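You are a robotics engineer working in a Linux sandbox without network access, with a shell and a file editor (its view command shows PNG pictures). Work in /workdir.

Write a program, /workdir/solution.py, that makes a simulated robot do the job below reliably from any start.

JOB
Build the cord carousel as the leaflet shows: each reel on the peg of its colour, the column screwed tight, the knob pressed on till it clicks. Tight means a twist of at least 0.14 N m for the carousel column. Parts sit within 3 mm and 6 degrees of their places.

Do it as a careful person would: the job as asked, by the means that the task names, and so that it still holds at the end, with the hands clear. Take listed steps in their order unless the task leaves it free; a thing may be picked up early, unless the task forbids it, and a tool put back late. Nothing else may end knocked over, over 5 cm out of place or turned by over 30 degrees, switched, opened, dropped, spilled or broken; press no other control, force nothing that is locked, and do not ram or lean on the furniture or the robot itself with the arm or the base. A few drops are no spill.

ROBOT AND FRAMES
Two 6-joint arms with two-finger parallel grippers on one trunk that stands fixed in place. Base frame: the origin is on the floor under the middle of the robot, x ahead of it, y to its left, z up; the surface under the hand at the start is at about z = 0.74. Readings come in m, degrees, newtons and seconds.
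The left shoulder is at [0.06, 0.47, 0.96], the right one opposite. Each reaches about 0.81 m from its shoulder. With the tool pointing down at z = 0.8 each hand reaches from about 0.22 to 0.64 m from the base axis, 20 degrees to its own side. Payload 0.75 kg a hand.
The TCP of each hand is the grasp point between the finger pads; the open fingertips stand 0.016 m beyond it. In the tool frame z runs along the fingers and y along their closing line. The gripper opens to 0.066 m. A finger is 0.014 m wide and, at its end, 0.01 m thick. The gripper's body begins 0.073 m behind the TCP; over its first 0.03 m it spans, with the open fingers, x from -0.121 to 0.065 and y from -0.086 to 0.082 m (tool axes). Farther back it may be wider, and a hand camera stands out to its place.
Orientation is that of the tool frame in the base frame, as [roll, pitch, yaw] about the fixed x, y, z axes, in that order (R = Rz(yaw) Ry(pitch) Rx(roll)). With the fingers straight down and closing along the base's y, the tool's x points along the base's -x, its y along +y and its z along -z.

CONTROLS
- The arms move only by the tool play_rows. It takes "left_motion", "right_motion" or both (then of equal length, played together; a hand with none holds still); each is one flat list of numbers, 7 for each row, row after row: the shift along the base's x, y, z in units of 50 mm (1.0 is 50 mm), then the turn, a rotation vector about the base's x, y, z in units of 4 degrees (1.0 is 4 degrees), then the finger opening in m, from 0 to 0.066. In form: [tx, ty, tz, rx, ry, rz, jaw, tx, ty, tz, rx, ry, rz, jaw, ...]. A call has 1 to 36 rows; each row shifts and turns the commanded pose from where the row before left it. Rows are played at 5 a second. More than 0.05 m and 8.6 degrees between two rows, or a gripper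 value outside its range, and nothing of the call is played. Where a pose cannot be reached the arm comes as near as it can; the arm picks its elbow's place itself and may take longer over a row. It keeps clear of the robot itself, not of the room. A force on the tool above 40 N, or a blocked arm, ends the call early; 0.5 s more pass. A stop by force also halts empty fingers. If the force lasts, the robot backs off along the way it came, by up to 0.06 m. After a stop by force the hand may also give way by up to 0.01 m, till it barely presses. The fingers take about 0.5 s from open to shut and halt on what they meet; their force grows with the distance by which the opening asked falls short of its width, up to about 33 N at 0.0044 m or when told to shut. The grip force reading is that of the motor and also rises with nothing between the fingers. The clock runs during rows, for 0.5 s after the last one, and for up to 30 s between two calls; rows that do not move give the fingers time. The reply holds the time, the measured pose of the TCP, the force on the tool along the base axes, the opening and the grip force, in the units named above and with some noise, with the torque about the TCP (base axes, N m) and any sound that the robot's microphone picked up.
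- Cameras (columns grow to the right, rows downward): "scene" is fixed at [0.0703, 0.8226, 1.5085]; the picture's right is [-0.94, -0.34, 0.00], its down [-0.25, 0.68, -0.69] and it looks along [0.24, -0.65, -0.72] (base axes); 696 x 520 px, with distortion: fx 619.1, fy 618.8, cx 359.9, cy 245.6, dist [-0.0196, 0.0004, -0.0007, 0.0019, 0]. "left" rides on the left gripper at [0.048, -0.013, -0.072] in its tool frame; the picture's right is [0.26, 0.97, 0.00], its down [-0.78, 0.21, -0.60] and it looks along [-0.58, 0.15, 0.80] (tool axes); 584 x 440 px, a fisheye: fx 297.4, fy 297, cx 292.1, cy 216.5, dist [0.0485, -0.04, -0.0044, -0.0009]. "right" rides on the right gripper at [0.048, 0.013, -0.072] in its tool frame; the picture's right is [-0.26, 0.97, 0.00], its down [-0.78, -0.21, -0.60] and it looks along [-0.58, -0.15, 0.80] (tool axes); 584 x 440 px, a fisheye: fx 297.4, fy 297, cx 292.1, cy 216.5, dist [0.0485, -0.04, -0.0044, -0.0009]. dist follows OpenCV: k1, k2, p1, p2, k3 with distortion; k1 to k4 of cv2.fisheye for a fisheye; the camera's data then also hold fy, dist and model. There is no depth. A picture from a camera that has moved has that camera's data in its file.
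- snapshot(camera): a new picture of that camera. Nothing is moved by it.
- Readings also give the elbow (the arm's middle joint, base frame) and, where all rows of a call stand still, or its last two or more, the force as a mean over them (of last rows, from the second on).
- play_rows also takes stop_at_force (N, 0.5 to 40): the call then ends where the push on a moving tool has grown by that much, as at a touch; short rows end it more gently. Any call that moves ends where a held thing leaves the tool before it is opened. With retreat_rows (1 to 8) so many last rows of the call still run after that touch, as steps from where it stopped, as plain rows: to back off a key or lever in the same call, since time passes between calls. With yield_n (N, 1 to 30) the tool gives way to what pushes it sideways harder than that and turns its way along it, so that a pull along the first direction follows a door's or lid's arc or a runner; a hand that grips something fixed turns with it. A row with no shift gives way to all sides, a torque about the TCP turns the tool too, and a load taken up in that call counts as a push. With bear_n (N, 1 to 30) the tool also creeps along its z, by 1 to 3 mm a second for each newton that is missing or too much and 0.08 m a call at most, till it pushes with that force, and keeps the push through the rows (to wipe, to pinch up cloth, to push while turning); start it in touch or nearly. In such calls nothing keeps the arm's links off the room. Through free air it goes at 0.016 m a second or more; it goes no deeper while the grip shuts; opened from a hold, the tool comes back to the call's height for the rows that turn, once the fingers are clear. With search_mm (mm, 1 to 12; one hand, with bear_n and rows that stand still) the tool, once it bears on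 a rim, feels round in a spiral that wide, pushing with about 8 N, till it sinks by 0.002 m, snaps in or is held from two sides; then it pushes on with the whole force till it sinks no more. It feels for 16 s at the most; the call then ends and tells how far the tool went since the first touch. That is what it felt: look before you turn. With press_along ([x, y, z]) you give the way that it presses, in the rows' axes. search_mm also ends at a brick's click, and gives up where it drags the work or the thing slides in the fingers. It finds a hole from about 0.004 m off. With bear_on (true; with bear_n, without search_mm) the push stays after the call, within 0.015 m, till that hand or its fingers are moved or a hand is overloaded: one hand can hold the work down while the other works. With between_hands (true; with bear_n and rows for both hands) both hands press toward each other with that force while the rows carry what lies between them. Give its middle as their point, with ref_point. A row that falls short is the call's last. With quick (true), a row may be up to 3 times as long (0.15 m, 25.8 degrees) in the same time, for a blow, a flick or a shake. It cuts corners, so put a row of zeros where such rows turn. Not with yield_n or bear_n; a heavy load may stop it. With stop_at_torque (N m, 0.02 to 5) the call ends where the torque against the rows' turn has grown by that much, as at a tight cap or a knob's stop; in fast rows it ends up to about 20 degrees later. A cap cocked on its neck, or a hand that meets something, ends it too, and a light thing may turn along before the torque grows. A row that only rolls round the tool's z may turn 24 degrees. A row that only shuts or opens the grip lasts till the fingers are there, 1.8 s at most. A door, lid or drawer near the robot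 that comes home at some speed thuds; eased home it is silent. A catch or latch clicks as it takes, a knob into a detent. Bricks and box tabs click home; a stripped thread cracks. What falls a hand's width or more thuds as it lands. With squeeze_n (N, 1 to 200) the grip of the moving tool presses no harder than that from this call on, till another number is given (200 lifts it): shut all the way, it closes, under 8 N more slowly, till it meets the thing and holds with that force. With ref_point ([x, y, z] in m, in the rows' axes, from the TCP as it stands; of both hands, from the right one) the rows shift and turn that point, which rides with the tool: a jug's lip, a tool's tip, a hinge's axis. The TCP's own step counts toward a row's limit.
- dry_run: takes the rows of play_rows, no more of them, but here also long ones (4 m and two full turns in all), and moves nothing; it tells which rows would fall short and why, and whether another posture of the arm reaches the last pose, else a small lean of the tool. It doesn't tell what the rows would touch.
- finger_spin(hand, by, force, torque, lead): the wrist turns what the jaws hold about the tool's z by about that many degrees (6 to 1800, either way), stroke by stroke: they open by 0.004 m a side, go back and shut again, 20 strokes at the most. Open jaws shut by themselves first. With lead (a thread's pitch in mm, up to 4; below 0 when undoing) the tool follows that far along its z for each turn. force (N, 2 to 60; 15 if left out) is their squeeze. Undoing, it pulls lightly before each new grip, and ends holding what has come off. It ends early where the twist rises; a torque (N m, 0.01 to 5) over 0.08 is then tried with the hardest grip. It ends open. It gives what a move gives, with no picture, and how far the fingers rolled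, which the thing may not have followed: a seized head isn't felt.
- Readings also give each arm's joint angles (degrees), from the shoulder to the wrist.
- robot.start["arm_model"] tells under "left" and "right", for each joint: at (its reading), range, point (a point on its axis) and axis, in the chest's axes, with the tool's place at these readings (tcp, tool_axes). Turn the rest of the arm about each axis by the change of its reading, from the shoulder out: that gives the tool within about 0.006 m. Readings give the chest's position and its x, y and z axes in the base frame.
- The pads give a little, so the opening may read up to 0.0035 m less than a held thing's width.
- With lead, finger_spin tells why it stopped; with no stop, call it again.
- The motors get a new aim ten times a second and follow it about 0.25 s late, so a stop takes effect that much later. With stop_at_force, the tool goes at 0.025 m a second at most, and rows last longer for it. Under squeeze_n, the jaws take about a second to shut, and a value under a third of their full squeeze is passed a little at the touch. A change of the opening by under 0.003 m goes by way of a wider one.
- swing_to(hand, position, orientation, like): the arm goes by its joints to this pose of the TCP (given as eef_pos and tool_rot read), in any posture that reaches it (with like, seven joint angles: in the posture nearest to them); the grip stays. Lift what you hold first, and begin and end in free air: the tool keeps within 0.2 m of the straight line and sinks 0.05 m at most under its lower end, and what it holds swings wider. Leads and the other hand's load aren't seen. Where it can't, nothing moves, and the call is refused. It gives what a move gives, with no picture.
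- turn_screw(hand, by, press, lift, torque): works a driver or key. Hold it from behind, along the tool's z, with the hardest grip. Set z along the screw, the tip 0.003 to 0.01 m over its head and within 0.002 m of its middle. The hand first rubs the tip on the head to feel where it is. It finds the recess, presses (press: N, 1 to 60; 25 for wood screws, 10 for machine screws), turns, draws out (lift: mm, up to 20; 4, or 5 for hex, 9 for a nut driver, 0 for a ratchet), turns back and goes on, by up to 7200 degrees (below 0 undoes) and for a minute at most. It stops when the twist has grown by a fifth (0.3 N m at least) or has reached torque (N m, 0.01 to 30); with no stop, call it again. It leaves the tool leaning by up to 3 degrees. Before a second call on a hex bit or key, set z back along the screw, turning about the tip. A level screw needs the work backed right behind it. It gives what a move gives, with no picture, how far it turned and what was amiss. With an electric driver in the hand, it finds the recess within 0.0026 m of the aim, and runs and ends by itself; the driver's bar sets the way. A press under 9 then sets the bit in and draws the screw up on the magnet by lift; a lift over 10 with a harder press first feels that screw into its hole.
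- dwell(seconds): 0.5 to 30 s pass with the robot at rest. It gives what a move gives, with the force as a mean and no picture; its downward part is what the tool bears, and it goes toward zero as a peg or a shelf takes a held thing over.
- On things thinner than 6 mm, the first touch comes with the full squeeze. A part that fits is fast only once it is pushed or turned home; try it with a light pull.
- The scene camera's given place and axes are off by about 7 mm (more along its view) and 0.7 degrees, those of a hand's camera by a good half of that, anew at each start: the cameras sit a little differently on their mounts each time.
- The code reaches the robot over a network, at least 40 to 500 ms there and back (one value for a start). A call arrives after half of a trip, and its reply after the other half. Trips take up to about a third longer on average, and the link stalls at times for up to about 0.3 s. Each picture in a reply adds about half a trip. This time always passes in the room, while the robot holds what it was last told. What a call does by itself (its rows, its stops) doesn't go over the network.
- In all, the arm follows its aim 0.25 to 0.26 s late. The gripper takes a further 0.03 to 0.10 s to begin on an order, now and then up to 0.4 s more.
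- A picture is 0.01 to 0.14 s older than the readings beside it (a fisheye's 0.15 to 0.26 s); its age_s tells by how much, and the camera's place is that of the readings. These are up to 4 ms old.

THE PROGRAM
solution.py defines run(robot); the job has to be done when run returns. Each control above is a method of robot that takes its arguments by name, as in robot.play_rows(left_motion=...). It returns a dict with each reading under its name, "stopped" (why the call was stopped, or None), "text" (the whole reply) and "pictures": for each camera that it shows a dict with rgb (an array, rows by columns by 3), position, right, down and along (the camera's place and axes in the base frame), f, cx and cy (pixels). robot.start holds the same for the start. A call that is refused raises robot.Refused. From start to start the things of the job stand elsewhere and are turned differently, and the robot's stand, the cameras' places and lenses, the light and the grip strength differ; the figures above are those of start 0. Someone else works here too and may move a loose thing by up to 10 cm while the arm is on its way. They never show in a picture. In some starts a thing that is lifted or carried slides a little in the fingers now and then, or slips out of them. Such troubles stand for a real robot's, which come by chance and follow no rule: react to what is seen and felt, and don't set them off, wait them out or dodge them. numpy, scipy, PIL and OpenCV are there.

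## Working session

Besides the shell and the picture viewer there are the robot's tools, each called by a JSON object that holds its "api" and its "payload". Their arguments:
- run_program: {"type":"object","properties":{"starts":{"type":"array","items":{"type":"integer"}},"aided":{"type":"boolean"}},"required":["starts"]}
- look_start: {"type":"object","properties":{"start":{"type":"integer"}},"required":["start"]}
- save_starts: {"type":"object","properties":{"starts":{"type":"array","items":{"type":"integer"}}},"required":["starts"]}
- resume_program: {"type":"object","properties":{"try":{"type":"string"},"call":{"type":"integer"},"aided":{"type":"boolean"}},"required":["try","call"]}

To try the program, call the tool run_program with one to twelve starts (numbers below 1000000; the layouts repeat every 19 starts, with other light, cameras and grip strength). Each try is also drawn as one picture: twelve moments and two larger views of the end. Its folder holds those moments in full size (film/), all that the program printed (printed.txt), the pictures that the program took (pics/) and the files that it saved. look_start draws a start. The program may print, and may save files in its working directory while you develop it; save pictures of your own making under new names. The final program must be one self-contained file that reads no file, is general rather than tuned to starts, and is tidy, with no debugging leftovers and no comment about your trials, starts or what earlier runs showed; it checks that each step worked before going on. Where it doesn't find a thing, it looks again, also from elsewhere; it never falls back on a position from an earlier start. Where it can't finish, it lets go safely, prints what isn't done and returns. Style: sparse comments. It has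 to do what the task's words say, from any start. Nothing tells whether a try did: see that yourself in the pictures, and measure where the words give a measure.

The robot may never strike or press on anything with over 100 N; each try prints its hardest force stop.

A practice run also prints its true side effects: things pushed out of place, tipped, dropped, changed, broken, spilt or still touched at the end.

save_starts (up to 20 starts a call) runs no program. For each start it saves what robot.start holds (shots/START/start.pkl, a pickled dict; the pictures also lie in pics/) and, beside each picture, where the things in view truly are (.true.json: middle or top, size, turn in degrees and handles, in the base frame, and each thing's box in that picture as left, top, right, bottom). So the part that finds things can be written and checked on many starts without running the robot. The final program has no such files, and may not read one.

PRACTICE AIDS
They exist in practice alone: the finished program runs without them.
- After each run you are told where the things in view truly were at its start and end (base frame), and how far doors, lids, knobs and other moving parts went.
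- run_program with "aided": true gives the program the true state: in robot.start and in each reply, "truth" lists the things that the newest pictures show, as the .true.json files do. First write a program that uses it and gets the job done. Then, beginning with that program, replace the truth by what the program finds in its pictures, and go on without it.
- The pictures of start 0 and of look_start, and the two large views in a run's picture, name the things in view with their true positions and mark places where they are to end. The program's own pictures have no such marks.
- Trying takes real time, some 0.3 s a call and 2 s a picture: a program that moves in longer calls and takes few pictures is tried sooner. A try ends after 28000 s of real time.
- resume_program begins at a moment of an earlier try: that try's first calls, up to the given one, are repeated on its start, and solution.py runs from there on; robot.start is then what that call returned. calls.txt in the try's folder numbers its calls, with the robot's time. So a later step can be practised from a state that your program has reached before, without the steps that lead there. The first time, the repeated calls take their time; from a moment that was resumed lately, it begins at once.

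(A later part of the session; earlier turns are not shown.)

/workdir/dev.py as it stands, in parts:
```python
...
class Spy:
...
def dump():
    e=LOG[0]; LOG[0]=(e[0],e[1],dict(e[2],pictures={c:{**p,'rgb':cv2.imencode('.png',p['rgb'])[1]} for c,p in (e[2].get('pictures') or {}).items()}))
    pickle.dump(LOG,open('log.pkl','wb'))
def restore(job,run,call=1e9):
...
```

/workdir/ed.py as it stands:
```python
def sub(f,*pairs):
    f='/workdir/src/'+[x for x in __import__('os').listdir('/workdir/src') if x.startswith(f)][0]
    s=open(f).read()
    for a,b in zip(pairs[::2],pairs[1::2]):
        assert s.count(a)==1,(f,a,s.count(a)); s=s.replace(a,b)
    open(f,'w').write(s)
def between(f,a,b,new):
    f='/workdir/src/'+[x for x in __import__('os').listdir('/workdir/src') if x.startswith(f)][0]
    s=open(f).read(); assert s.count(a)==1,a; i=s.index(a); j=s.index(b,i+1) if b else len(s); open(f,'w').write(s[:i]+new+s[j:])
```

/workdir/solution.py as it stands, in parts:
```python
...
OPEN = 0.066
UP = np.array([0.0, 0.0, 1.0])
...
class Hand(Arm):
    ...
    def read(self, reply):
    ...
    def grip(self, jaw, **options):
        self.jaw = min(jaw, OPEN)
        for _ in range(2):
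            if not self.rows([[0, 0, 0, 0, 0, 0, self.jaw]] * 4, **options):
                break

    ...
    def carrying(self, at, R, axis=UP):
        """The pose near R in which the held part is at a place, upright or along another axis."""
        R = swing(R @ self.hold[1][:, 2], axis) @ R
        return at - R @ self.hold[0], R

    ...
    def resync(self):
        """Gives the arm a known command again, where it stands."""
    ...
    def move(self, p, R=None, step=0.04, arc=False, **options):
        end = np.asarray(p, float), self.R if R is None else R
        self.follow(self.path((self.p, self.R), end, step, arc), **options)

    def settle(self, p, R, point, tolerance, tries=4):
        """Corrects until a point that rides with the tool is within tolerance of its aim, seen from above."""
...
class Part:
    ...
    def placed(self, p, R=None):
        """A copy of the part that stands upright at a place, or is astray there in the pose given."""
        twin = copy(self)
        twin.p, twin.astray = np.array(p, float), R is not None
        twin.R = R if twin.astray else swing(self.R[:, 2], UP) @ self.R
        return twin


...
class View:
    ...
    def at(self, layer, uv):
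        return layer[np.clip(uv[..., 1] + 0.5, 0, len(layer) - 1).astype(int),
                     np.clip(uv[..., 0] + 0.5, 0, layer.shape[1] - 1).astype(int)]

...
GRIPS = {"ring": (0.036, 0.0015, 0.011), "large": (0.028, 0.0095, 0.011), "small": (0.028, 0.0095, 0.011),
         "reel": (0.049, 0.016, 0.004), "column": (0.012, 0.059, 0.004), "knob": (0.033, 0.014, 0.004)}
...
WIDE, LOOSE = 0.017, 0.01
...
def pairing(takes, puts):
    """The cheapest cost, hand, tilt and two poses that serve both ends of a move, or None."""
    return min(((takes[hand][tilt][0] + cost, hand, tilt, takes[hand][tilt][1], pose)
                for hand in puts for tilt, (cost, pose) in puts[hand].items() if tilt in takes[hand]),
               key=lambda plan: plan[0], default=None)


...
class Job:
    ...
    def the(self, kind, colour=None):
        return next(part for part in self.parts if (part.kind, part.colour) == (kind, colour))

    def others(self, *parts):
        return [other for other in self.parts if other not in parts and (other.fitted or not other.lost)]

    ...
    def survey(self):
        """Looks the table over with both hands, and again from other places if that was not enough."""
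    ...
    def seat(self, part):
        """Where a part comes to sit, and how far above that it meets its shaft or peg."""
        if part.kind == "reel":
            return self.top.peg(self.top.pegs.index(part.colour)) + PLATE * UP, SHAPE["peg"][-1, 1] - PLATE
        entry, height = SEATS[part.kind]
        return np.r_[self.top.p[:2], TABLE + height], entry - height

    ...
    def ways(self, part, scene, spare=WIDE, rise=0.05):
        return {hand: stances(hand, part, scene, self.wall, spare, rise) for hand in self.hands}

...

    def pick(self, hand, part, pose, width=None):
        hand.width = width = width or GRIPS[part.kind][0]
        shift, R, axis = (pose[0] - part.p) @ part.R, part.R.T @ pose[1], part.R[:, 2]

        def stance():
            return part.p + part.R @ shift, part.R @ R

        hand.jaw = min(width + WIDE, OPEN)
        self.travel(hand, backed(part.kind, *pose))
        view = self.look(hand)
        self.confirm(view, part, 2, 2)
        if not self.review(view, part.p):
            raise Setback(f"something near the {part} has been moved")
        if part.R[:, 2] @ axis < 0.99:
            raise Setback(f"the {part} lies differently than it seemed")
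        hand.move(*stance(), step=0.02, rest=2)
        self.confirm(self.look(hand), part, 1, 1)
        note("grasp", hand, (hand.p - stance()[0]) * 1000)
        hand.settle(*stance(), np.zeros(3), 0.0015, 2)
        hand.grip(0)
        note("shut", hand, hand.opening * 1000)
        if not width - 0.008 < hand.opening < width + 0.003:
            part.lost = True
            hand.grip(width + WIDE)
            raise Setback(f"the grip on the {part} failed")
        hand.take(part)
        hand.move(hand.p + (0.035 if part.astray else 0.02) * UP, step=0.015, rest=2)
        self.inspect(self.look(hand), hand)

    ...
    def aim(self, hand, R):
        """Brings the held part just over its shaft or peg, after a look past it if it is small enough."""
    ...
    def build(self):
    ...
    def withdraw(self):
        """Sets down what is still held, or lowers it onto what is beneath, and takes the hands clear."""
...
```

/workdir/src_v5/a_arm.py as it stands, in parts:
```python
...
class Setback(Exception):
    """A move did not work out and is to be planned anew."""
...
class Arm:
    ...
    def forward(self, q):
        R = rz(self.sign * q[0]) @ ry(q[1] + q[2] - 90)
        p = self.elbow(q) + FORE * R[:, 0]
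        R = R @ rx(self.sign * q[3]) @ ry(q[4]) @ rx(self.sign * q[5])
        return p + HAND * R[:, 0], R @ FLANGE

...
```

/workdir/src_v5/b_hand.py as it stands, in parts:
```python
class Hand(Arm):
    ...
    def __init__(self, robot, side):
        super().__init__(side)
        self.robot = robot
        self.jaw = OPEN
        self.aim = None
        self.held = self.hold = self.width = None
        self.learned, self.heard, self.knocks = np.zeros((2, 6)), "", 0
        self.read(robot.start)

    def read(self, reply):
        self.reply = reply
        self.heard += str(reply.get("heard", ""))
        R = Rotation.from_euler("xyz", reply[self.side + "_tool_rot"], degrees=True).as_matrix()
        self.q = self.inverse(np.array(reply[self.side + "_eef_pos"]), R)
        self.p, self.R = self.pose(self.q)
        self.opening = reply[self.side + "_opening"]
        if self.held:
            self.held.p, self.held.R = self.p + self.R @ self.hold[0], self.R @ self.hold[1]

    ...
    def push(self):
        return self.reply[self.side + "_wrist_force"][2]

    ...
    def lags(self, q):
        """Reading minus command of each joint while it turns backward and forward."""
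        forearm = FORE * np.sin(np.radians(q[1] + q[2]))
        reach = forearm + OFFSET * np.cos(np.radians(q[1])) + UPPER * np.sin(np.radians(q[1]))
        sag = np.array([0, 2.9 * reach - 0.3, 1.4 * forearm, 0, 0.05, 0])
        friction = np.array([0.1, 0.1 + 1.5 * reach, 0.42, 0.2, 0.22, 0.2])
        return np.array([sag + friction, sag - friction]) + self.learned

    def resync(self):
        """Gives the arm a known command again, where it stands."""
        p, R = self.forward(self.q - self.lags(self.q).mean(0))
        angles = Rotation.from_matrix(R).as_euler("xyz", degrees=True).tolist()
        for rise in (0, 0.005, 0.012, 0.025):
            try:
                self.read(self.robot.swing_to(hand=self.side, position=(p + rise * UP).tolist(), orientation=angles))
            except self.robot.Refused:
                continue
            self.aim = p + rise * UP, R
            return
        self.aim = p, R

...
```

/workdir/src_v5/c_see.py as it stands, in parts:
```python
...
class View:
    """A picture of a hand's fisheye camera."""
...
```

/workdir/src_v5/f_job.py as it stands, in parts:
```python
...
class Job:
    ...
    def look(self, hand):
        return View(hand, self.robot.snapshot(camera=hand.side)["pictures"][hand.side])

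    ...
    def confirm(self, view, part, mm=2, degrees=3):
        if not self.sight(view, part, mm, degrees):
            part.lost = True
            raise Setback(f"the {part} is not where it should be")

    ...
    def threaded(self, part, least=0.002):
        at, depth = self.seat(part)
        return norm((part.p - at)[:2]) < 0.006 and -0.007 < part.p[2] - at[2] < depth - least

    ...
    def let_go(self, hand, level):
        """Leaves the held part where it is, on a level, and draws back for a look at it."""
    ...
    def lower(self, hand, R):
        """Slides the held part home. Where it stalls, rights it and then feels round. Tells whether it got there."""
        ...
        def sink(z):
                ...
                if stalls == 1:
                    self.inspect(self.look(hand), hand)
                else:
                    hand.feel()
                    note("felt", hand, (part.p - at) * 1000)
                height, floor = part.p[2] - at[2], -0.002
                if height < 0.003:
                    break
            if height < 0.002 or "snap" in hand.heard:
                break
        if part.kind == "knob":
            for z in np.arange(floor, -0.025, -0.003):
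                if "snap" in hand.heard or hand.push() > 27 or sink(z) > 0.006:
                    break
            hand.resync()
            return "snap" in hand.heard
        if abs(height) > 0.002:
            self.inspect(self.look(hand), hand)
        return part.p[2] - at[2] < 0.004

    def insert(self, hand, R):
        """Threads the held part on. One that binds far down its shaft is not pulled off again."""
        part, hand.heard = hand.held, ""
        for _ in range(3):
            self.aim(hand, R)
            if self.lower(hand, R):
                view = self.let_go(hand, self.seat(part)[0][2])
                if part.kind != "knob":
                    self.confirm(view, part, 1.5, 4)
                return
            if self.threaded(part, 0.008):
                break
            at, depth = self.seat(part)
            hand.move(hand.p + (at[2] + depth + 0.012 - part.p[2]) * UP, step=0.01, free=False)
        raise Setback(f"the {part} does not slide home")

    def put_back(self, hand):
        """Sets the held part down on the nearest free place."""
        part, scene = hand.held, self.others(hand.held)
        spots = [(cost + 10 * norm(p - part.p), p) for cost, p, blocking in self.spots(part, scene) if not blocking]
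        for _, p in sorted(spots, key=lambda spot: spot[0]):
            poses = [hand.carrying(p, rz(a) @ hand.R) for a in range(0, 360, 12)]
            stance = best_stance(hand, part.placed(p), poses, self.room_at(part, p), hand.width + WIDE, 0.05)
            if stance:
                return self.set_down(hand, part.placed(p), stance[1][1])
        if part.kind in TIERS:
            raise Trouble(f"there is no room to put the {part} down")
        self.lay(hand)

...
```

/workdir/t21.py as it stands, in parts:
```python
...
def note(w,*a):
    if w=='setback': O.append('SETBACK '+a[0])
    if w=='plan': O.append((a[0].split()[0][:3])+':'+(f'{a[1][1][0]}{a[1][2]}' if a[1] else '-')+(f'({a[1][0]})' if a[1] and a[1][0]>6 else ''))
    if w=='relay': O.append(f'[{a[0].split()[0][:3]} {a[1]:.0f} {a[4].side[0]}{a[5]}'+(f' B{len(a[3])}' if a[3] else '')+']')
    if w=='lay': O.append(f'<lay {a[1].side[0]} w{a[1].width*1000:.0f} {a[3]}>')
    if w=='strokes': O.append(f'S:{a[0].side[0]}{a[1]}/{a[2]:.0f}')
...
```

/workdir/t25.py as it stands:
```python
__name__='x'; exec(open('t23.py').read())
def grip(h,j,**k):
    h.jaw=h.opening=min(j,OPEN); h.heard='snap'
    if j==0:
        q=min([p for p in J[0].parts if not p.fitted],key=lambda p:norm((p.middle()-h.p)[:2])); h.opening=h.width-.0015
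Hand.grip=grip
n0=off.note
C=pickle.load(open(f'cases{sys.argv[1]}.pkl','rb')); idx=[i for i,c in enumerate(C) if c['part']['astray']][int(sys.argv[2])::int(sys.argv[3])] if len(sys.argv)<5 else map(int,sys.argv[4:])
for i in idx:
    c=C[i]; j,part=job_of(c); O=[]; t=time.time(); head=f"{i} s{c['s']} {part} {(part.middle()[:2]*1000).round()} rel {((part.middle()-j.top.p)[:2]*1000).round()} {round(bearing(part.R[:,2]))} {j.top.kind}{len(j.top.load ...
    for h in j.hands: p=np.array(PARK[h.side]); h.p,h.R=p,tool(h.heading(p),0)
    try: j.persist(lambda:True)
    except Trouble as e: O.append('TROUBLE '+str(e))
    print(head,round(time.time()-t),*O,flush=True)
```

```bash
cd /workdir; grep -l -i "knob" x*.py; cat > x14.py <<'EOF'
def run(robot):
    robot=Spy(robot); job=Job(robot); restore(job,'036_start309',530); hand=job.hands[0]
    def show(w): print(w,(hand.p*1000).round(1),hand.reply['left_wrist_force'],hand.reply['left_ft_torque'],round(hand.opening*1000,1),hand.reply.get('heard',''))
    show('start'); hand.jaw=0
    try:
        hand.resync(); show('resync')
        hand.read(robot.dwell(seconds=1)); show('dwell')
        hand.grip(0.043); show('open')
        p0,R0=hand.p,hand.R
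        for k in range(3):
            hand.grip(0); show('shut'); hand.heard=''
            for z in np.arange(0.002,0.012,0.002):
                hand.move(p0-z*UP,R0,step=0.008,free=False,rest=1); show(f'  press {z*1000:.0f}')
                if 'snap' in hand.heard: break
            hand.resync(); show('resync'); hand.heard=''
            for z in np.arange(0.001,0.02,0.001):
                hand.move(p0+z*UP,R0,step=0.008,free=False,rest=1); show(f'  pull {z*1000:.0f}')
                if 'pop' in hand.heard or hand.p[2]-p0[2]>0.004: break
    except Exception: print(traceback.format_exc()[-600:])
EOF
cat src/*.py dev.py x14.py > solution.py
```

```text
x10.py
x13.py
x6.py
x7.py
```

{"api": "resume_program", "payload": {"try": "036_start309", "call": 530}}

```text
start 309: the program ran to its end; ended at 1110 s after 48 calls; force stops 0; side effects: cc teal is still touched; picture: runs/037_start309/film.png
truly, at the start (base frame, m): carousel foot middle [0.41, 0.1, 0.775], turned -90.0 degrees; thrust ring middle [0.293, 0.086, 0.745], turned -61.0 degrees; large turntable middle [0.576, 0.35, 0.757], turned 173.0 degrees; satin cord reel middle [0.351, -0.087, 0.763], turned -162.0 degrees; satin cord reel middle [0.275, 0.16, 0.763], turned -143.0 degrees; satin cord reel middle [0.303, 0.456, 0.763], turned 142.0 degrees; satin cord reel middle [0.438, -0.292, 0.763], turned -131.0 degrees; satin cord reel middle [0.421, 0.251, 0.763], turned -71.0 degrees; small turntable middle [0.585, -0.127, 0.757], turned 8.0 degrees; satin cord reel middle [0.287, -0.012, 0.763], turned 105.0 degrees; satin cord reel middle [0.401, 0.361, 0.763], turned -41.0 degrees; satin cord reel middle [0.413, -0.168, 0.763], turned 13.0 degrees; satin cord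 reel middle [0.309, 0.37, 0.763], turned 31.0 degrees; satin cord reel middle [0.311, -0.17, 0.763], turned -138.0 degrees; carousel column middle [0.547, 0.029, 0.787], turned -101.0 degrees; carousel knob middle [0.641, 0.088, 0.761], turned 44.0 degrees
truly, at the end (base frame, m): carousel foot middle [0.41, 0.1, 0.775], turned -90.0 degrees; thrust ring middle [0.41, 0.1, 0.767], turned 65.0 degrees; large turntable middle [0.41, 0.1, 0.789], turned 52.0 degrees; satin cord reel middle [0.46, 0.061, 0.803], turned 127.0 degrees; satin cord reel middle [0.462, 0.135, 0.803], turned 136.0 degrees; satin cord reel middle [0.392, 0.16, 0.803], turned -1.0 degrees; satin cord reel middle [0.346, 0.103, 0.803], turned 153.0 degrees; satin cord reel middle [0.389, 0.04, 0.804], turned -147.0 degrees; small turntable middle [0.573, 0.098, 0.779], turned 15.0 degrees; satin cord reel middle [0.592, 0.037, 0.787], turned 58.0 degrees; satin cord reel middle [0.408, 0.101, 0.915], turned -76.0 degrees; satin cord reel middle [0.688, 0.154, 0.763], turned 69.0 degrees; satin cord reel middle [0.364, 0.143, 0.848], turned 18.0 degrees; satin cord reel middle [0.353, 0.062, 0.854], turned -131.0 degrees; carousel column middle [0.375, 0.076, 0.834], turned -158.0 degrees; carousel knob middle [0.683, 0.075, 0.761], turned 37.0 degrees
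.13] 47.8 
  pull 5 [406.3 101.8 909.8] [-0.2, -0.2, -6.8] [-0.14, -0.14, -0.15] 47.8 
  pull 6 [406.5 102.5 911. ] [0.1, -0.6, -6.1] [-0.18, -0.08, -0.16] 47.8 
  pull 7 [406.1 101.9 911.9] [1.1, 0.9, -7.1] [-0.15, -0.13, -0.17] 47.8 
  pull 8 [406.9 100.1 915.4] [3.6, -4.6, -3.7] [0.18, 0.15, 0.17] 48.1 
shut [407.  100.  915.9] [3.3, -4.0, -5.8] [-0.1, -0.08, -0.14] 48.1 
  press 2 [405.8 102.6 904.3] [0.5, -1.1, 4.1] [0.16, 0.14, 0.14] 48.1 
  press 4 [406.8 100.7 901.6] [-3.4, 4.6, 1.0] [0.09, 0.01, 0.0] 48.1 
  press 6 [406.5 101.8 901.5] [2.5, -1.8, -4.9] [-0.11, -0.01, -0.04] 48.1 
  press 8 [405.5 101.2 897.6] [-0.5, -2.1, 2.8] [0.27, 0.05, 0.09] 48.1 
  press 10 [407.2 102.5 894.9] [-4.3, 7.4, 1.2] [-0.13, -0.01, -0.02] 48.1 
resync [407.3 102.3 895. ] [0.4, 0.4, -0.8] [-0.12, -0.02, -0.03] 48.1 
  pull 1 [405.7 102.1 906.1] [0.7, -0.1, -7.3] [-0.19, -0.11, -0.16] 48.1 
  pull 2 [406.7 102.7 907.9] [1.1, 0.6, -6.7] [-0.16, -0.1, -0.13] 48.1 
  pull 3 [405.8 101.3 908.7] [0.0, 1.1, -5.6] [0.2, 0.05, 0.1] 48.1 
  pull 4 [405.7 101.  909. ] [0.1, -1.4, -6.0] [0.17, -0.03, 0.05] 48.1 
  pull 5 [408.3 101.5 911.2] [3.9, -4.5, -4.9] [0.01, 0.09, 0.05] 48.1 
  pull 6 [406.9 100.9 911.3] [1.0, 0.3, -6.9] [-0.22, -0.1, -0.17] 48.1 
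  pull 7 [406.6 102.1 911.3] [3.5, 0.4, -7.5] [-0.27, -0.07, -0.05] 48.1 
  pull 8 [405.7 101.2 912.1] [0.5, -0.8, -6.1] [0.22, 0.03, 0.02] 48.1 
  pull 9 [406.  100.  914.9] [7.9, -8.1, -4.1] [-0.17, -0.06, -0.09] 48.1 
shut [405.9 100.2 914.9] [7.1, -7.7, -4.0] [-0.14, -0.01, -0.05] 48.1 
  press 2 [405.9 100.9 902.9] [0.1, -0.5, 2.6] [0.23, 0.12, 0.16] 48.1 
  press 4 [406.5 101.2 902.6] [6.0, -6.7, -3.8] [-0.13, -0.04, -0.06] 48.1 
  press 6 [405.9 101.8 899. ] [0.4, -2.0, 3.8] [0.2, 0.04, 0.14] 48.1 
  press 8 [405.8 102.3 897.8] [-3.1, 2.8, 2.7] [0.15, 0.07, 0.1] 48.1 
  press 10 [407.5 100.6 896.5] [-2.8, 3.5, 3.0] [0.19, 0.1, 0.15] 48.1 
resync [407.6 100.5 896.5] [0.7, 0.0, -0.2] [-0.14, 0.02, -0.05] 48.1 
  pull 1 [406.5 102.  905.4] [0.5, 1.2, -7.9] [-0.22, -0.13, -0.14] 48.1 
  pull 2 [406.4 102.1 907. ] [0.8, -0.1, -6.5] [-0.17, -0.14, -0.12] 48.1 
  pull 3 [406.5 101.7 908.2] [1.7, 0.7, -7.0] [-0.22, -0.09, -0.16] 48.1 
  pull 4 [407.1 100.6 910.6] [2.2, -0.6, -6.7] [-0.22, -0.02, -0.04] 48.1 
  pull 5 [406.4 101.1 910.3] [2.0, -2.9, -5.8] [-0.2, -0.13, -0.13] 48.1 
  pull 6 [407.3 101.5 911.2] [2.5, -2.9, -6.3] [-0.22, -0.06, -0.03] 48.1 
  pull 7 [406.9 101.6 912.3] [2.8, -0.8, -6.3] [-0.18, -0.13, -0.15] 48.1
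```

```bash
cd /workdir; cat > x14.py <<'EOF'
def run(robot):
    robot=Spy(robot); job=Job(robot)
    try:
        job.survey(); job.steps=[s for s in job.steps if s[0] not in('reel','knob')]; job.build()
        part=job.the('knob'); at,depth=job.seat(part)
        puts=job.ways(part.placed(at),job.others(part),LOOSE,depth+0.02); takes=job.ways(part,job.parts)
        big={h:{t:v for t,v in puts[h].items() if t>=30} for h in puts}
        _,hand,tilt,take,put=pairing(takes,big) or pairing(takes,puts); s=hand.side; R=put[1]; print(s,tilt)
        def show(w): print(w,((part.p-at)*1000).round(1),hand.reply[s+'_wrist_force'],hand.reply[s+'_ft_torque'],round(hand.opening*1000,1),hand.reply.get('heard',''))
        job.pick(hand,part,take); job.aim(hand,R)
        for k,off in enumerate([0,0,0.004,-0.004]):
            hand.heard=''; side=off*R[:,1]
            for z in np.arange(0.004,-0.02,-0.002):
                hand.move(*hand.carrying(at+z*UP+side*(z<0.003),R),step=0.008,free=False,rest=1)
                if 'snap' in hand.heard: break
            show(f'pressed {z*1000:.0f}')
            hand.resync(); show(' resync'); hand.read(robot.dwell(seconds=1)); show(' dwell')
            if k:
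                hand.held=None; hand.grip(0.043); hand.held=part; hand.read(hand.reply|{}); show(' open'); hand.grip(0); show(' shut')
            for z in np.arange(0.001,0.02,0.001):
                hand.move(*hand.carrying(at+z*UP,R),step=0.008,free=False,rest=1)
                if k==0 or 'pop' in hand.heard: show(f'  pull {z*1000:.0f}')
                if 'pop' in hand.heard or part.p[2]-at[2]>0.005: break
            else: show('  held')
            hand.move(*hand.carrying(at+0.008*UP,R),step=0.008,free=False,rest=1)
    except Exception: print(traceback.format_exc()[-600:])
    finally: dump()
EOF
cat src/*.py dev.py x14.py > solution.py
```

```text
(no output)
```

{"api": "run_program", "payload": {"starts": [5,13]}}

```text
start 5: the program ran to its end; ended at 615 s after 321 calls; force stops 0; side effects: cc knob is still touched; picture: runs/038_start5/film.png
truly, at the start (base frame, m): carousel foot middle [0.41, 0.1, 0.775], turned -90.0 degrees; thrust ring middle [0.293, 0.086, 0.745], turned -61.0 degrees; large turntable middle [0.576, 0.35, 0.757], turned 173.0 degrees; satin cord reel middle [0.351, -0.087, 0.763], turned -162.0 degrees; satin cord reel middle [0.275, 0.16, 0.763], turned -143.0 degrees; satin cord reel middle [0.303, 0.456, 0.763], turned 142.0 degrees; satin cord reel middle [0.438, -0.292, 0.763], turned -131.0 degrees; satin cord reel middle [0.421, 0.251, 0.763], turned -71.0 degrees; small turntable middle [0.585, -0.127, 0.757], turned 8.0 degrees; satin cord reel middle [0.287, -0.012, 0.763], turned 105.0 degrees; satin cord reel middle [0.401, 0.361, 0.763], turned -41.0 degrees; satin cord reel middle [0.413, -0.168, 0.763], turned 13.0 degrees; satin cord reel middle [0.309, 0.37, 0.763], turned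 31.0 degrees; satin cord reel middle [0.311, -0.17, 0.763], turned -138.0 degrees; carousel column middle [0.547, 0.029, 0.787], turned -101.0 degrees; carousel knob middle [0.641, 0.088, 0.761], turned 44.0 degrees
truly, at the end (base frame, m): carousel foot middle [0.41, 0.1, 0.775], turned -90.0 degrees; large turntable middle [0.41, 0.1, 0.789], turned 139.0 degrees; satin cord reel middle [0.351, -0.087, 0.763], turned -162.0 degrees; satin cord reel middle [0.282, 0.217, 0.763], turned -136.0 degrees; satin cord reel middle [0.303, 0.456, 0.763], turned 142.0 degrees; satin cord reel middle [0.438, -0.292, 0.763], turned -131.0 degrees; satin cord reel middle [0.421, 0.251, 0.763], turned -71.0 degrees; small turntable middle [0.41, 0.1, 0.87], turned 15.0 degrees; satin cord reel middle [0.287, -0.012, 0.763], turned 105.0 degrees; satin cord reel middle [0.413, -0.168, 0.763], turned 13.0 degrees; satin cord reel middle [0.309, 0.37, 0.763], turned 31.0 degrees; satin cord reel middle [0.311, -0.17, 0.763], turned -138.0 degrees; carousel column middle [0.41, 0.1, 0.844], turned -118.0 degrees; carousel knob middle [0.41, 0.1, 0.906], turned 44.0 degrees; carousel leaflet middle [0.813, 0.152, 0.873], turned -91.0 degrees
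left 36
pressed -2 [0.4 0.1 0.1] [-1.6, 0.5, 8.2] [0.53, 0.21, 0.19] 32.3 snap
 resync [0.4 0.1 0.3] [1.2, -1.7, 0.9] [0.01, 0.49, -0.11] 32.3 
 dwell [0.4 0.1 0.3] [1.6, -1.9, 0.7] [0.07, 0.36, -0.03] 32.3 
  pull 1 [1.1 0.3 3.2] [0.2, 0.8, -7.6] [-0.22, -0.09, -0.14] 32.3 pop
pressed 0 [ 0.5 -0.1  0.4] [1.6, -0.4, 8.6] [0.38, 0.45, 0.18] 32.3 snap
 resync [ 0.5 -0.   0.5] [1.2, -0.5, -1.1] [-0.15, 0.48, -0.21] 32.3 
 dwell [ 0.6 -0.   0.6] [1.3, -1.5, -0.3] [0.03, 0.38, -0.03] 32.3 
 open [-0.1 -0.2  0.2] [-0.2, 0.2, 0.0] [0.14, 0.1, 0.13] 43.1 
 shut [0.9 0.2 0.4] [0.7, -1.4, -0.1] [0.06, 0.33, -0.03] 32.1 
  pull 2 [0.9 0.6 2.6] [0.9, -1.4, -5.2] [0.24, 0.04, 0.09] 32.1 pop
pressed -2 [0.7 0.3 0.4] [-2.4, 0.3, 8.0] [-0.1, 0.32, -0.26] 32.1 snap
 resync [0.6 0.2 0.6] [-1.2, 1.4, -2.6] [-0.12, 0.13, -0.18] 32.1 
 dwell [0.6 0.3 0.5] [1.1, -1.6, 0.5] [0.04, 0.44, -0.08] 32.1 
 open [-0.5  0.3 -0.3] [-1.5, 2.0, -0.9] [0.11, 0.0, 0.03] 43.1 
 shut [ 0.2  0.5 -0.2] [-2.1, 0.5, -0.8] [-0.15, 0.19, -0.16] 32.1 
  pull 2 [0.2 0.4 1.4] [3.1, -2.3, -4.6] [0.14, 0.18, 0.11] 32.1 pop
pressed 0 [ 0.7 -0.3  0.6] [-10.5, 14.9, 5.9] [-0.12, 0.47, -0.2] 32.1 snap
 resync [ 0.7 -0.1  0.2] [-2.5, 3.5, 0.7] [-0.56, 0.17, -0.31] 32.1 
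 dwell [0.6 0.1 0.1] [-3.1, 3.1, 0.9] [-0.53, 0.07, -0.21] 32.1 
 open [ 0.8 -0.7  0.5] [-0.3, -1.7, 0.1] [0.22, 0.03, 0.11] 43.2 
 shut [1.5 0.2 0.8] [0.7, -0.9, 0.1] [0.19, 0.19, 0.19] 32.2 
  pull 3 [ 1.  -0.2  3.9] [-0.1, 1.8, -6.5] [-0.16, -0.13, -0.19] 32.1 pop

start 13: the program ran to its end; ended at 635 s after 345 calls; force stops 0; side effects: cc knob is still touched; picture: runs/038_start13/film.png
truly, at the start (base frame, m): carousel foot middle [0.378, -0.025, 0.775], turned -98.0 degrees; thrust ring middle [0.562, 0.032, 0.745], turned -63.0 degrees; large turntable middle [0.591, 0.21, 0.757], turned -5.0 degrees; satin cord reel middle [0.587, -0.099, 0.763], turned 67.0 degrees; satin cord reel middle [0.311, 0.168, 0.763], turned -35.0 degrees; satin cord reel middle [0.512, 0.39, 0.763], turned -17.0 degrees; satin cord reel middle [0.39, -0.398, 0.763], turned 16.0 degrees; satin cord reel middle [0.423, 0.205, 0.763], turned 10.0 degrees; small turntable middle [0.556, -0.349, 0.757], turned 176.0 degrees; satin cord reel middle [0.311, -0.165, 0.763], turned 36.0 degrees; satin cord reel middle [0.373, 0.306, 0.763], turned -36.0 degrees; satin cord reel middle [0.409, -0.286, 0.763], turned -10.0 degrees; satin cord reel middle [0.428, 0.433, 0.763], turned 43.0 degrees; satin cord reel middle [0.295, -0.344, 0.763], turned -131.0 degrees; carousel column middle [0.39, -0.152, 0.787], turned -175.0 degrees; carousel knob middle [0.412, 0.126, 0.761], turned 15.0 degrees
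truly, at the end (base frame, m): carousel foot middle [0.378, -0.024, 0.775], turned -97.0 degrees; large turntable middle [0.378, -0.024, 0.789], turned -34.0 degrees; satin cord reel middle [0.587, -0.099, 0.763], turned 67.0 degrees; satin cord reel middle [0.311, 0.168, 0.763], turned -35.0 degrees; satin cord reel middle [0.512, 0.39, 0.763], turned -17.0 degrees; satin cord reel middle [0.39, -0.398, 0.763], turned 16.0 degrees; satin cord reel middle [0.423, 0.205, 0.763], turned 10.0 degrees; small turntable middle [0.378, -0.024, 0.87], turned -142.0 degrees; satin cord reel middle [0.311, -0.165, 0.763], turned 36.0 degrees; satin cord reel middle [0.373, 0.306, 0.763], turned -36.0 degrees; satin cord reel middle [0.409, -0.286, 0.763], turned -10.0 degrees; satin cord reel middle [0.428, 0.433, 0.763], turned 43.0 degrees; satin cord reel middle [0.295, -0.344, 0.763], turned -131.0 degrees; carousel column middle [0.378, -0.024, 0.844], turned 40.0 degrees; carousel knob middle [0.378, -0.024, 0.907], turned 41.0 degrees; carousel leaflet middle [0.816, 0.057, 0.873], turned -90.0 degrees
left 30
pressed -4 [ 1.   0.1 -0.3] [0.0, 1.8, 8.1] [0.41, 0.42, -0.05] 32.4 snap
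 resync [ 1.2  0.1 -0.4] [-2.4, 0.9, -2.6] [-0.02, -0.24, -0.05] 32.4 
 dwell [ 1.2  0.1 -0.3] [-3.7, 4.7, -4.8] [-0.06, -0.26, -0.06] 32.4 
  pull 1 [ 0.9 -0.4  3. ] [3.5, -4.7, -5.0] [0.03, 0.09, 0.03] 32.4 pop
pressed -4 [ 2. -1. -0.] [0.4, 0.5, 12.8] [0.37, 0.5, -0.14] 32.4 snap
 resync [ 1.9 -1.  -0.1] [-4.0, 3.8, 0.3] [-0.28, -0.45, 0.02] 32.4 
 dwell [ 1.7 -0.7  0. ] [-3.5, 4.6, -4.5] [-0.29, -0.42, 0.01] 32.4 
 open [ 3.1 -0.5  1. ] [-2.8, 5.3, -3.5] [-0.32, -0.06, 0.01] 43.1 
 shut [ 1.8 -1.4  1.1] [0.3, 1.7, 0.5] [-0.14, 0.13, -0.07] 32.5 
  pull 5 [ 1.2 -0.7  6.1] [0.3, -0.9, -6.8] [-0.23, -0.25, -0.05] 32.5 pop
pressed 0 [ 2.  -0.8  1. ] [0.6, -1.6, 5.6] [0.36, 0.38, 0.02] 32.5 snap
 resync [ 1.9 -0.7  1.1] [-4.2, 6.0, -3.9] [-0.01, -0.17, 0.15] 32.5 
 dwell [ 2.  -0.8  0.9] [-3.5, 5.1, -4.6] [-0.16, -0.23, 0.11] 32.5 
 open [ 1.6 -1.5  1.7] [-1.8, -0.2, -1.2] [0.07, -0.08, -0.03] 43.3 
 shut [ 2.  -1.3  1.9] [-0.9, 1.1, -0.2] [-0.23, -0.02, -0.01] 32.5 
  pull 5 [ 1.4 -0.2  6.6] [1.5, -1.6, -6.9] [-0.15, -0.17, -0.04] 32.4 pop
pressed -2 [ 2.  -0.2  2. ] [-1.2, 5.0, 6.5] [0.46, 0.1, 0.04] 32.4 snap
 resync [ 2.  -0.2  1.9] [-1.2, 0.9, -2.7] [-0.21, 0.02, 0.03] 32.4 
 dwell [ 1.9 -0.2  2. ] [0.2, 0.1, -3.9] [-0.19, 0.05, -0.01] 32.4 
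 open [ 2.3 -0.7  2.9] [0.0, 1.0, -2.4] [-0.11, 0.07, 0.05] 43.6 
 shut [ 2.2 -0.8  2.9] [-0.7, 1.0, -1.2] [-0.28, -0.06, 0.01] 32.3 
  pull 6 [1.5 1.1 3.6] [2.9, -4.4, -6.6] [-0.86, -0.35, -0.05] 32.3 pop
```

```bash
cd /workdir; grep -n "heard" src/*.py t21.py t25.py | cut -c1-170; python - <<'EOF'
from ed import *
sub('b','''        self.learned, self.heard, self.knocks = np.zeros((2, 6)), "", 0
''','''        self.learned, self.clicked, self.knocks = np.zeros((2, 6)), False, 0
''','''    def read(self, reply):
        self.reply = reply
        self.heard += str(reply.get("heard", ""))
''','''    def listen(self, reply):
        """A catch snaps as it takes and pops as it lets go."""
        heard = str(reply.get("heard", ""))
        self.clicked = "pop" not in heard and (self.clicked or "snap" in heard)
        return reply

    def read(self, reply):
        self.reply = self.listen(reply)
''','''    def resync(self):
        """Gives the arm a known command again, where it stands."""
        p, R = self.forward(self.q - self.lags(self.q).mean(0))
''','''    def resync(self, lower=0.0):
        """Gives the arm a known command again, where it stands or a little lower."""
        p, R = self.forward(self.q - self.lags(self.q).mean(0))
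        p = p - lower * UP
''')
sub('f','''View(hand, self.robot.snapshot(camera=hand.side)["pictures"][hand.side])''','''View(hand, hand.listen(self.robot.snapshot(camera=hand.side))["pictures"][hand.side])''',
'''            if height < 0.002 or "snap" in hand.heard:''','''            if height < 0.002 or hand.clicked:''',
'''                if "snap" in hand.heard or hand.push() > 27 or sink(z) > 0.006:
                    break
            hand.resync()
            return "snap" in hand.heard
''','''                if hand.clicked or hand.push() > 27 or sink(z) > 0.006:
                    break
            hand.resync(0.003)
            return hand.clicked
''')
between('f','    def insert(self, hand, R):','    def put_back','''    def release(self, hand):
        """Lets go of a part that is home. A knob that pops off its catch is taken again; tells whether it stayed."""
        part, pose = hand.held, (hand.p, hand.R)
        view = self.let_go(hand, self.seat(part)[0][2])
        if part.kind != "knob":
            self.confirm(view, part, 1.5, 4)
        elif not hand.clicked:
            hand.move(*pose, step=0.015, rest=2)
            self.clasp(hand, part, pose)
        return not hand.held

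    def insert(self, hand, R):
        """Threads the held part on. One that binds far down its shaft is not pulled off again."""
        part, hand.clicked = hand.held, False
        for _ in range(3):
            self.aim(hand, R)
            if any(self.release(hand) for _ in takewhile(lambda _: self.lower(hand, R), range(3))):
                return
            if self.threaded(part, 0.008):
                break
            at, depth = self.seat(part)
            hand.move(hand.p + (at[2] + depth + 0.012 - part.p[2]) * UP, step=0.01, free=False)
        raise Setback(f"the {part} does not slide home")

''')
EOF
```

```text
src/b_hand.py:12:        self.learned, self.heard, self.knocks = np.zeros((2, 6)), "", 0
src/b_hand.py:17:        self.heard += str(reply.get("heard", ""))
src/f_job.py:511:            if height < 0.002 or "snap" in hand.heard:
src/f_job.py:515:                if "snap" in hand.heard or hand.push() > 27 or sink(z) > 0.006:
src/f_job.py:518:            return "snap" in hand.heard
src/f_job.py:525:        part, hand.heard = hand.held, ""
t21.py:19:    h.jaw=h.opening=min(j,OPEN); h.heard='snap'
t21.py:22:J=[0]; Hand.resync=lambda h:setattr(h,'heard','snap')
t25.py:3:    h.jaw=h.opening=min(j,OPEN); h.heard='snap'
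```

```bash
cd /workdir; python - <<'EOF'
from ed import *
sub('f','''            if any(self.release(hand) for _ in takewhile(lambda _: self.lower(hand, R), range(3))):
                return
''','''            for _ in range(3):
                if not self.lower(hand, R):
                    break
                if self.release(hand):
                    return
''','''        hand.settle(*stance(), np.zeros(3), 0.0015, 2)
        hand.grip(0)
        note("shut", hand, hand.opening * 1000)
        if not width - 0.008 < hand.opening < width + 0.003:
            part.lost = True
            hand.grip(width + WIDE)
            raise Setback(f"the grip on the {part} failed")
        hand.take(part)
''','''        self.clasp(hand, part, stance())
''','''    def pick(self, hand, part, pose, width=None):
        hand.width = width = width or GRIPS[part.kind][0]
''','''    def clasp(self, hand, part, pose):
        hand.settle(*pose, np.zeros(3), 0.0015, 2)
        hand.grip(0)
        note("shut", hand, hand.opening * 1000)
        if not hand.width - 0.008 < hand.opening < hand.width + 0.003:
            part.lost = True
            hand.grip(hand.width + WIDE)
            raise Setback(f"the grip on the {part} failed")
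        hand.take(part)

    def pick(self, hand, part, pose, width=None):
        hand.width = width or GRIPS[part.kind][0]
''','hand.jaw = min(width + WIDE, OPEN)','hand.jaw = min(hand.width + WIDE, OPEN)',
'''"""Lets go of a part that is home. A knob that pops off its catch is taken again; tells whether it stayed."""''',
'''"""Lets go of a part that is home and tells whether it stayed so. A knob that pops loose is taken again."""''')
EOF
sed -i "s/h.heard='snap'/h.clicked=True/; s/Hand.resync=lambda h:setattr(h,'heard','snap')/Hand.resync=lambda h,l=0:setattr(h,'clicked',True)/" t21.py t25.py
cat > x14.py <<'EOF'
def run(robot):
    robot=Spy(robot); job=Job(robot)
    try:
        job.survey(); job.steps=[s for s in job.steps if s[0] not in('reel','knob')]; job.build()
        part=job.the('knob'); at,depth=job.seat(part)
        puts=job.ways(part.placed(at),job.others(part),LOOSE,depth+0.02); takes=job.ways(part,job.parts)
        big={h:{t:v for t,v in puts[h].items() if t>=30} for h in puts}
        _,hand,tilt,take,put=pairing(takes,big) or pairing(takes,puts); s=hand.side; R=put[1]; print(s,tilt)
        def show(w): print(w,((part.p-at)*1000).round(1),hand.reply[s+'_wrist_force'],hand.clicked)
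        job.pick(hand,part,take)
        plain=job.let_go; force=[0]; poses=[]
        def let_go(h,level):
            poses.append((h.p,h.R)); show(' pressed')
            if force[0]:
                force[0]-=1
                for z in np.arange(0.002,0.012,0.001):
                    h.move(*h.carrying(at+z*UP,R),step=0.008,free=False,rest=1)
                    if not h.clicked: break
                show(' pulled')
            v=plain(h,level); show(f' left {(h.p-poses[-1][0])[2]*1000:.0f}'); return v
        job.let_go=let_go
        for k in range(5):
            force[0]=int(k in(1,3)); print(k); job.insert(hand,R)
            if k<4:
                hand.move(*poses[-1],step=0.015,rest=2); job.clasp(hand,part,poses[-1]); hand.move(hand.p+0.03*UP,step=0.01,free=False,rest=1)
    except Exception: print(traceback.format_exc()[-600:])
    finally: job.withdraw(); dump()
EOF
cat src/*.py dev.py x14.py > solution.py
```

```text
(no output)
```

{"api": "run_program", "payload": {"starts": [5,13,9]}}

```text
start 5: the program ran to its end; ended at 796 s after 462 calls; force stops 0; side effects: none; picture: runs/039_start5/film.png
truly, at the start (base frame, m): carousel foot middle [0.41, 0.1, 0.775], turned -90.0 degrees; thrust ring middle [0.293, 0.086, 0.745], turned -61.0 degrees; large turntable middle [0.576, 0.35, 0.757], turned 173.0 degrees; satin cord reel middle [0.351, -0.087, 0.763], turned -162.0 degrees; satin cord reel middle [0.275, 0.16, 0.763], turned -143.0 degrees; satin cord reel middle [0.303, 0.456, 0.763], turned 142.0 degrees; satin cord reel middle [0.438, -0.292, 0.763], turned -131.0 degrees; satin cord reel middle [0.421, 0.251, 0.763], turned -71.0 degrees; small turntable middle [0.585, -0.127, 0.757], turned 8.0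 degrees; satin cord reel middle [0.287, -0.012, 0.763], turned 105.0 degrees; satin cord reel middle [0.401, 0.361, 0.763], turned -41.0 degrees; satin cord reel middle [0.413, -0.168, 0.763], turned 13.0 degrees; satin cord reel middle [0.309, 0.37, 0.763], turned 31.0 degrees; satin cord reel middle [0.311, -0.17, 0.763], turned -138.0 degrees; carousel column middle [0.547, 0.029, 0.787], turned -101.0 degrees; carousel knob middle [0.641, 0.088, 0.761], turned 44.0 degrees
truly, at the end (base frame, m): carousel foot middle [0.445, 0.032, 0.775], turned -93.0 degrees; large turntable middle [0.444, 0.032, 0.789], turned 131.0 degrees; satin cord reel middle [0.351, -0.087, 0.763], turned -162.0 degrees; satin cord reel middle [0.275, 0.16, 0.763], turned -143.0 degrees; satin cord reel middle [0.303, 0.456, 0.763], turned 142.0 degrees; satin cord reel middle [0.438, -0.292, 0.763], turned -131.0 degrees; satin cord reel middle [0.421, 0.251, 0.763], turned -71.0 degrees; small turntable middle [0.445, 0.031, 0.87], turned 28.0 degrees; satin cord reel middle [0.287, -0.012, 0.763], turned 105.0 degrees; satin cord reel middle [0.401, 0.361, 0.763], turned -41.0 degrees; satin cord reel middle [0.413, -0.168, 0.763], turned 13.0 degrees; satin cord reel middle [0.309, 0.37, 0.763], turned 31.0 degrees; satin cord reel middle [0.311, -0.17, 0.763], turned -138.0 degrees; carousel knob middle [0.445, 0.032, 0.899], turned 51.0 degrees
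left 36
0
 pressed [ 0.4 -0.2  1.5] [-1.9, 2.6, 3.1] True
 left 42 [ 0.4 -0.2  0. ] [9.9, -9.6, -1.9] True
1
 pressed [-1.1  1.2  1.9] [-2.0, 1.8, 0.0] True
 pulled [-1.   1.2  3.2] [-5.4, 5.6, -5.3] False
 left 50 [-1.   1.2  0. ] [5.2, -7.6, -3.8] False
 pressed [-0.3  0.5 -2.1] [-6.2, 7.3, 1.9] True
 left 45 [-0.3  0.5  0. ] [8.0, -9.1, -1.3] True
2
 pressed [ 1.  -0.   0.3] [3.6, -3.7, 2.0] True
 left 40 [ 1. -0.  0.] [7.9, -9.4, -3.1] True
3
 pressed [-0.2  1.   1.1] [-2.1, 3.4, 5.2] True
 pulled [-0.9  1.6  4.2] [-0.9, 1.7, -7.6] False
 left 51 [-0.9  1.6  0. ] [6.0, -5.3, -3.4] False
 pressed [ 0.   0.3 -1.2] [-0.8, 3.5, 4.1] True
 left 42 [0.  0.3 0. ] [8.6, -8.0, -2.8] True
4
 pressed [-0.1  0.9  1.9] [-2.3, 2.0, 3.9] True
 left 42 [-0.1  0.9  0. ] [4.1, -4.2, -3.8] True

start 13: the program ran to its end; ended at 665 s after 387 calls; force stops 0; side effects: none; picture: runs/039_start13/film.png
truly, at the start (base frame, m): carousel foot middle [0.378, -0.025, 0.775], turned -98.0 degrees; thrust ring middle [0.562, 0.032, 0.745], turned -63.0 degrees; large turntable middle [0.591, 0.21, 0.757], turned -5.0 degrees; satin cord reel middle [0.587, -0.099, 0.763], turned 67.0 degrees; satin cord reel middle [0.311, 0.168, 0.763], turned -35.0 degrees; satin cord reel middle [0.512, 0.39, 0.763], turned -17.0 degrees; satin cord reel middle [0.39, -0.398, 0.763], turned 16.0 degrees; satin cord reel middle [0.423, 0.205, 0.763], turned 10.0 degrees; small turntable middle [0.556, -0.349, 0.757], turned 176.0 degrees; satin cord reel middle [0.311, -0.165, 0.763], turned 36.0 degrees; satin cord reel middle [0.373, 0.306, 0.763], turned -36.0 degrees; satin cord reel middle [0.409, -0.286, 0.763], turned -10.0 degrees; satin cord reel middle [0.428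, 0.433, 0.763], turned 43.0 degrees; satin cord reel middle [0.295, -0.344, 0.763], turned -131.0 degrees; carousel column middle [0.39, -0.152, 0.787], turned -175.0 degrees; carousel knob middle [0.412, 0.126, 0.761], turned 15.0 degrees
truly, at the end (base frame, m): carousel foot middle [0.378, -0.024, 0.775], turned -97.0 degrees; large turntable middle [0.379, -0.024, 0.789], turned -36.0 degrees; satin cord reel middle [0.587, -0.099, 0.763], turned 67.0 degrees; satin cord reel middle [0.311, 0.168, 0.763], turned -35.0 degrees; satin cord reel middle [0.512, 0.39, 0.763], turned -17.0 degrees; satin cord reel middle [0.39, -0.398, 0.763], turned 16.0 degrees; satin cord reel middle [0.423, 0.205, 0.763], turned 10.0 degrees; small turntable middle [0.378, -0.024, 0.87], turned -143.0 degrees; satin cord reel middle [0.311, -0.165, 0.763], turned 36.0 degrees; satin cord reel middle [0.373, 0.306, 0.763], turned -36.0 degrees; satin cord reel middle [0.409, -0.286, 0.763], turned -10.0 degrees; satin cord reel middle [0.428, 0.433, 0.763], turned 43.0 degrees; satin cord reel middle [0.295, -0.344, 0.763], turned -131.0 degrees; carousel knob middle [0.378, -0.024, 0.899], turned 43.0 degrees
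left 30
0
 pressed [-0.3  1.2  1.1] [2.0, -1.9, 3.7] True
 left 41 [-0.3  1.2  0. ] [0.3, -1.6, -5.4] True
1
 pressed [0.6 0.8 1.3] [3.2, -3.6, 3.4] True
 pulled [0.2 1.2 4.1] [4.5, -6.2, -4.4] False
 left 49 [0.2 1.2 0. ] [1.4, -3.4, -5.9] False
 pressed [ 0.8  0.1 -1.5] [2.3, -3.7, 5.4] True
 left 45 [0.8 0.1 0. ] [3.6, -7.1, -5.1] True
2
 pressed [ 1.8 -0.1  1.2] [-0.2, 0.0, 4.1] True
 left 45 [ 1.8 -0.1  0. ] [7.3, -12.5, -1.7] True
3
 pressed [ 0.9  1.1 -0.5] [0.7, -1.6, 1.1] True
 pulled [1.1 0.7 2.6] [3.7, -5.2, -6.0] False
 left 48 [1.1 0.7 0. ] [5.4, -9.9, -2.4] False
 pressed [ 0.9  1.  -1.2] [-1.0, 1.2, 3.3] True
 left 44 [0.9 1.  0. ] [5.8, -8.4, -4.0] True
4
 pressed [ 2.1 -0.8  0.1] [-1.2, 2.7, 3.7] True
 left 43 [ 2.1 -0.8  0. ] [6.0, -9.6, -2.1] True

start 9: the program ran to its end; ended at 837 s after 424 calls; force stops 0; side effects: none; picture: runs/039_start9/film.png
truly, at the start (base frame, m): carousel foot middle [0.46, 0.05, 0.775], turned -90.0 degrees; thrust ring middle [0.331, 0.041, 0.745], turned -164.0 degrees; large turntable middle [0.627, 0.254, 0.757], turned 8.0 degrees; satin cord reel middle [0.431, -0.375, 0.763], turned -92.0 degrees; satin cord reel middle [0.322, 0.238, 0.763], turned -41.0 degrees; satin cord reel middle [0.408, 0.321, 0.763], turned -156.0 degrees; satin cord reel middle [0.358, -0.177, 0.763], turned 148.0 degrees; satin cord reel middle [0.45, 0.216, 0.763], turned 71.0 degrees; small turntable middle [0.619, -0.294, 0.757], turned -151.0 degrees; satin cord reel middle [0.358, -0.094, 0.763], turned -32.0 degrees; satin cord reel middle [0.519, 0.458, 0.763], turned 99.0 degrees; satin cord reel middle [0.451, -0.101, 0.763], turned -29.0 degrees; satin cord reel middle [0.387, 0.415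, 0.763], turned -51.0 degrees; satin cord reel middle [0.36, -0.294, 0.763], turned -67.0 degrees; carousel column middle [0.59, -0.059, 0.787], turned 94.0 degrees; carousel knob middle [0.616, 0.062, 0.761], turned 128.0 degrees
truly, at the end (base frame, m): carousel foot middle [0.46, 0.05, 0.775], turned -90.0 degrees; large turntable middle [0.46, 0.05, 0.789], turned -17.0 degrees; satin cord reel middle [0.431, -0.375, 0.763], turned -92.0 degrees; satin cord reel middle [0.322, 0.238, 0.763], turned -41.0 degrees; satin cord reel middle [0.408, 0.321, 0.763], turned -156.0 degrees; satin cord reel middle [0.358, -0.177, 0.763], turned 148.0 degrees; satin cord reel middle [0.45, 0.216, 0.763], turned 71.0 degrees; small turntable middle [0.46, 0.05, 0.87], turned -139.0 degrees; satin cord reel middle [0.358, -0.094, 0.763], turned -32.0 degrees; satin cord reel middle [0.519, 0.458, 0.763], turned 99.0 degrees; satin cord reel middle [0.451, -0.101, 0.763], turned -29.0 degrees; satin cord reel middle [0.387, 0.415, 0.763], turned -51.0 degrees; satin cord reel middle [0.36, -0.294, 0.763], turned -67.0 degrees; carousel column middle [0.46, 0.05, 0.844], turned 51.0 degrees; carousel knob middle [0.587, 0.15, 0.761], turned 65.0 degrees
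left 30
0
 pressed [0.5 0.5 1. ] [-0.2, 2.3, 2.5] True
 left 42 [0.5 0.5 0. ] [2.5, -2.4, -5.5] True
1
 pressed [-0.1  1.   1.1] [1.0, -1.8, 0.5] True
 pulled [-1.   1.6  2.8] [-1.7, 2.4, -8.2] False
 left 46 [-1.   1.6  0. ] [1.7, -1.7, -6.2] False
 pressed [-0.5  0.6 -1.1] [-0.8, 1.6, 3.4] True
 left 44 [-0.5  0.6  0. ] [2.8, -3.5, -5.3] True
2
Traceback (most recent call last):
  File "solution.py", line 1907, in run
    force[0]=int(k in(1,3)); print(k); job.insert(hand,R)
                                       ~~~~~~~~~~^^^^^^^^
  File "solution.py", line 1638, in insert
    raise Setback(f"the {part} does not slide home")
<run_path>.Setback: the knob does not slide home

 pressed [ 128.1  100.9 -136.5] [-10.9, 4.1, 6.2] False
 left 41 [ 128.1  100.9 -138. ] [17.0, -6.2, -6.4] False
```

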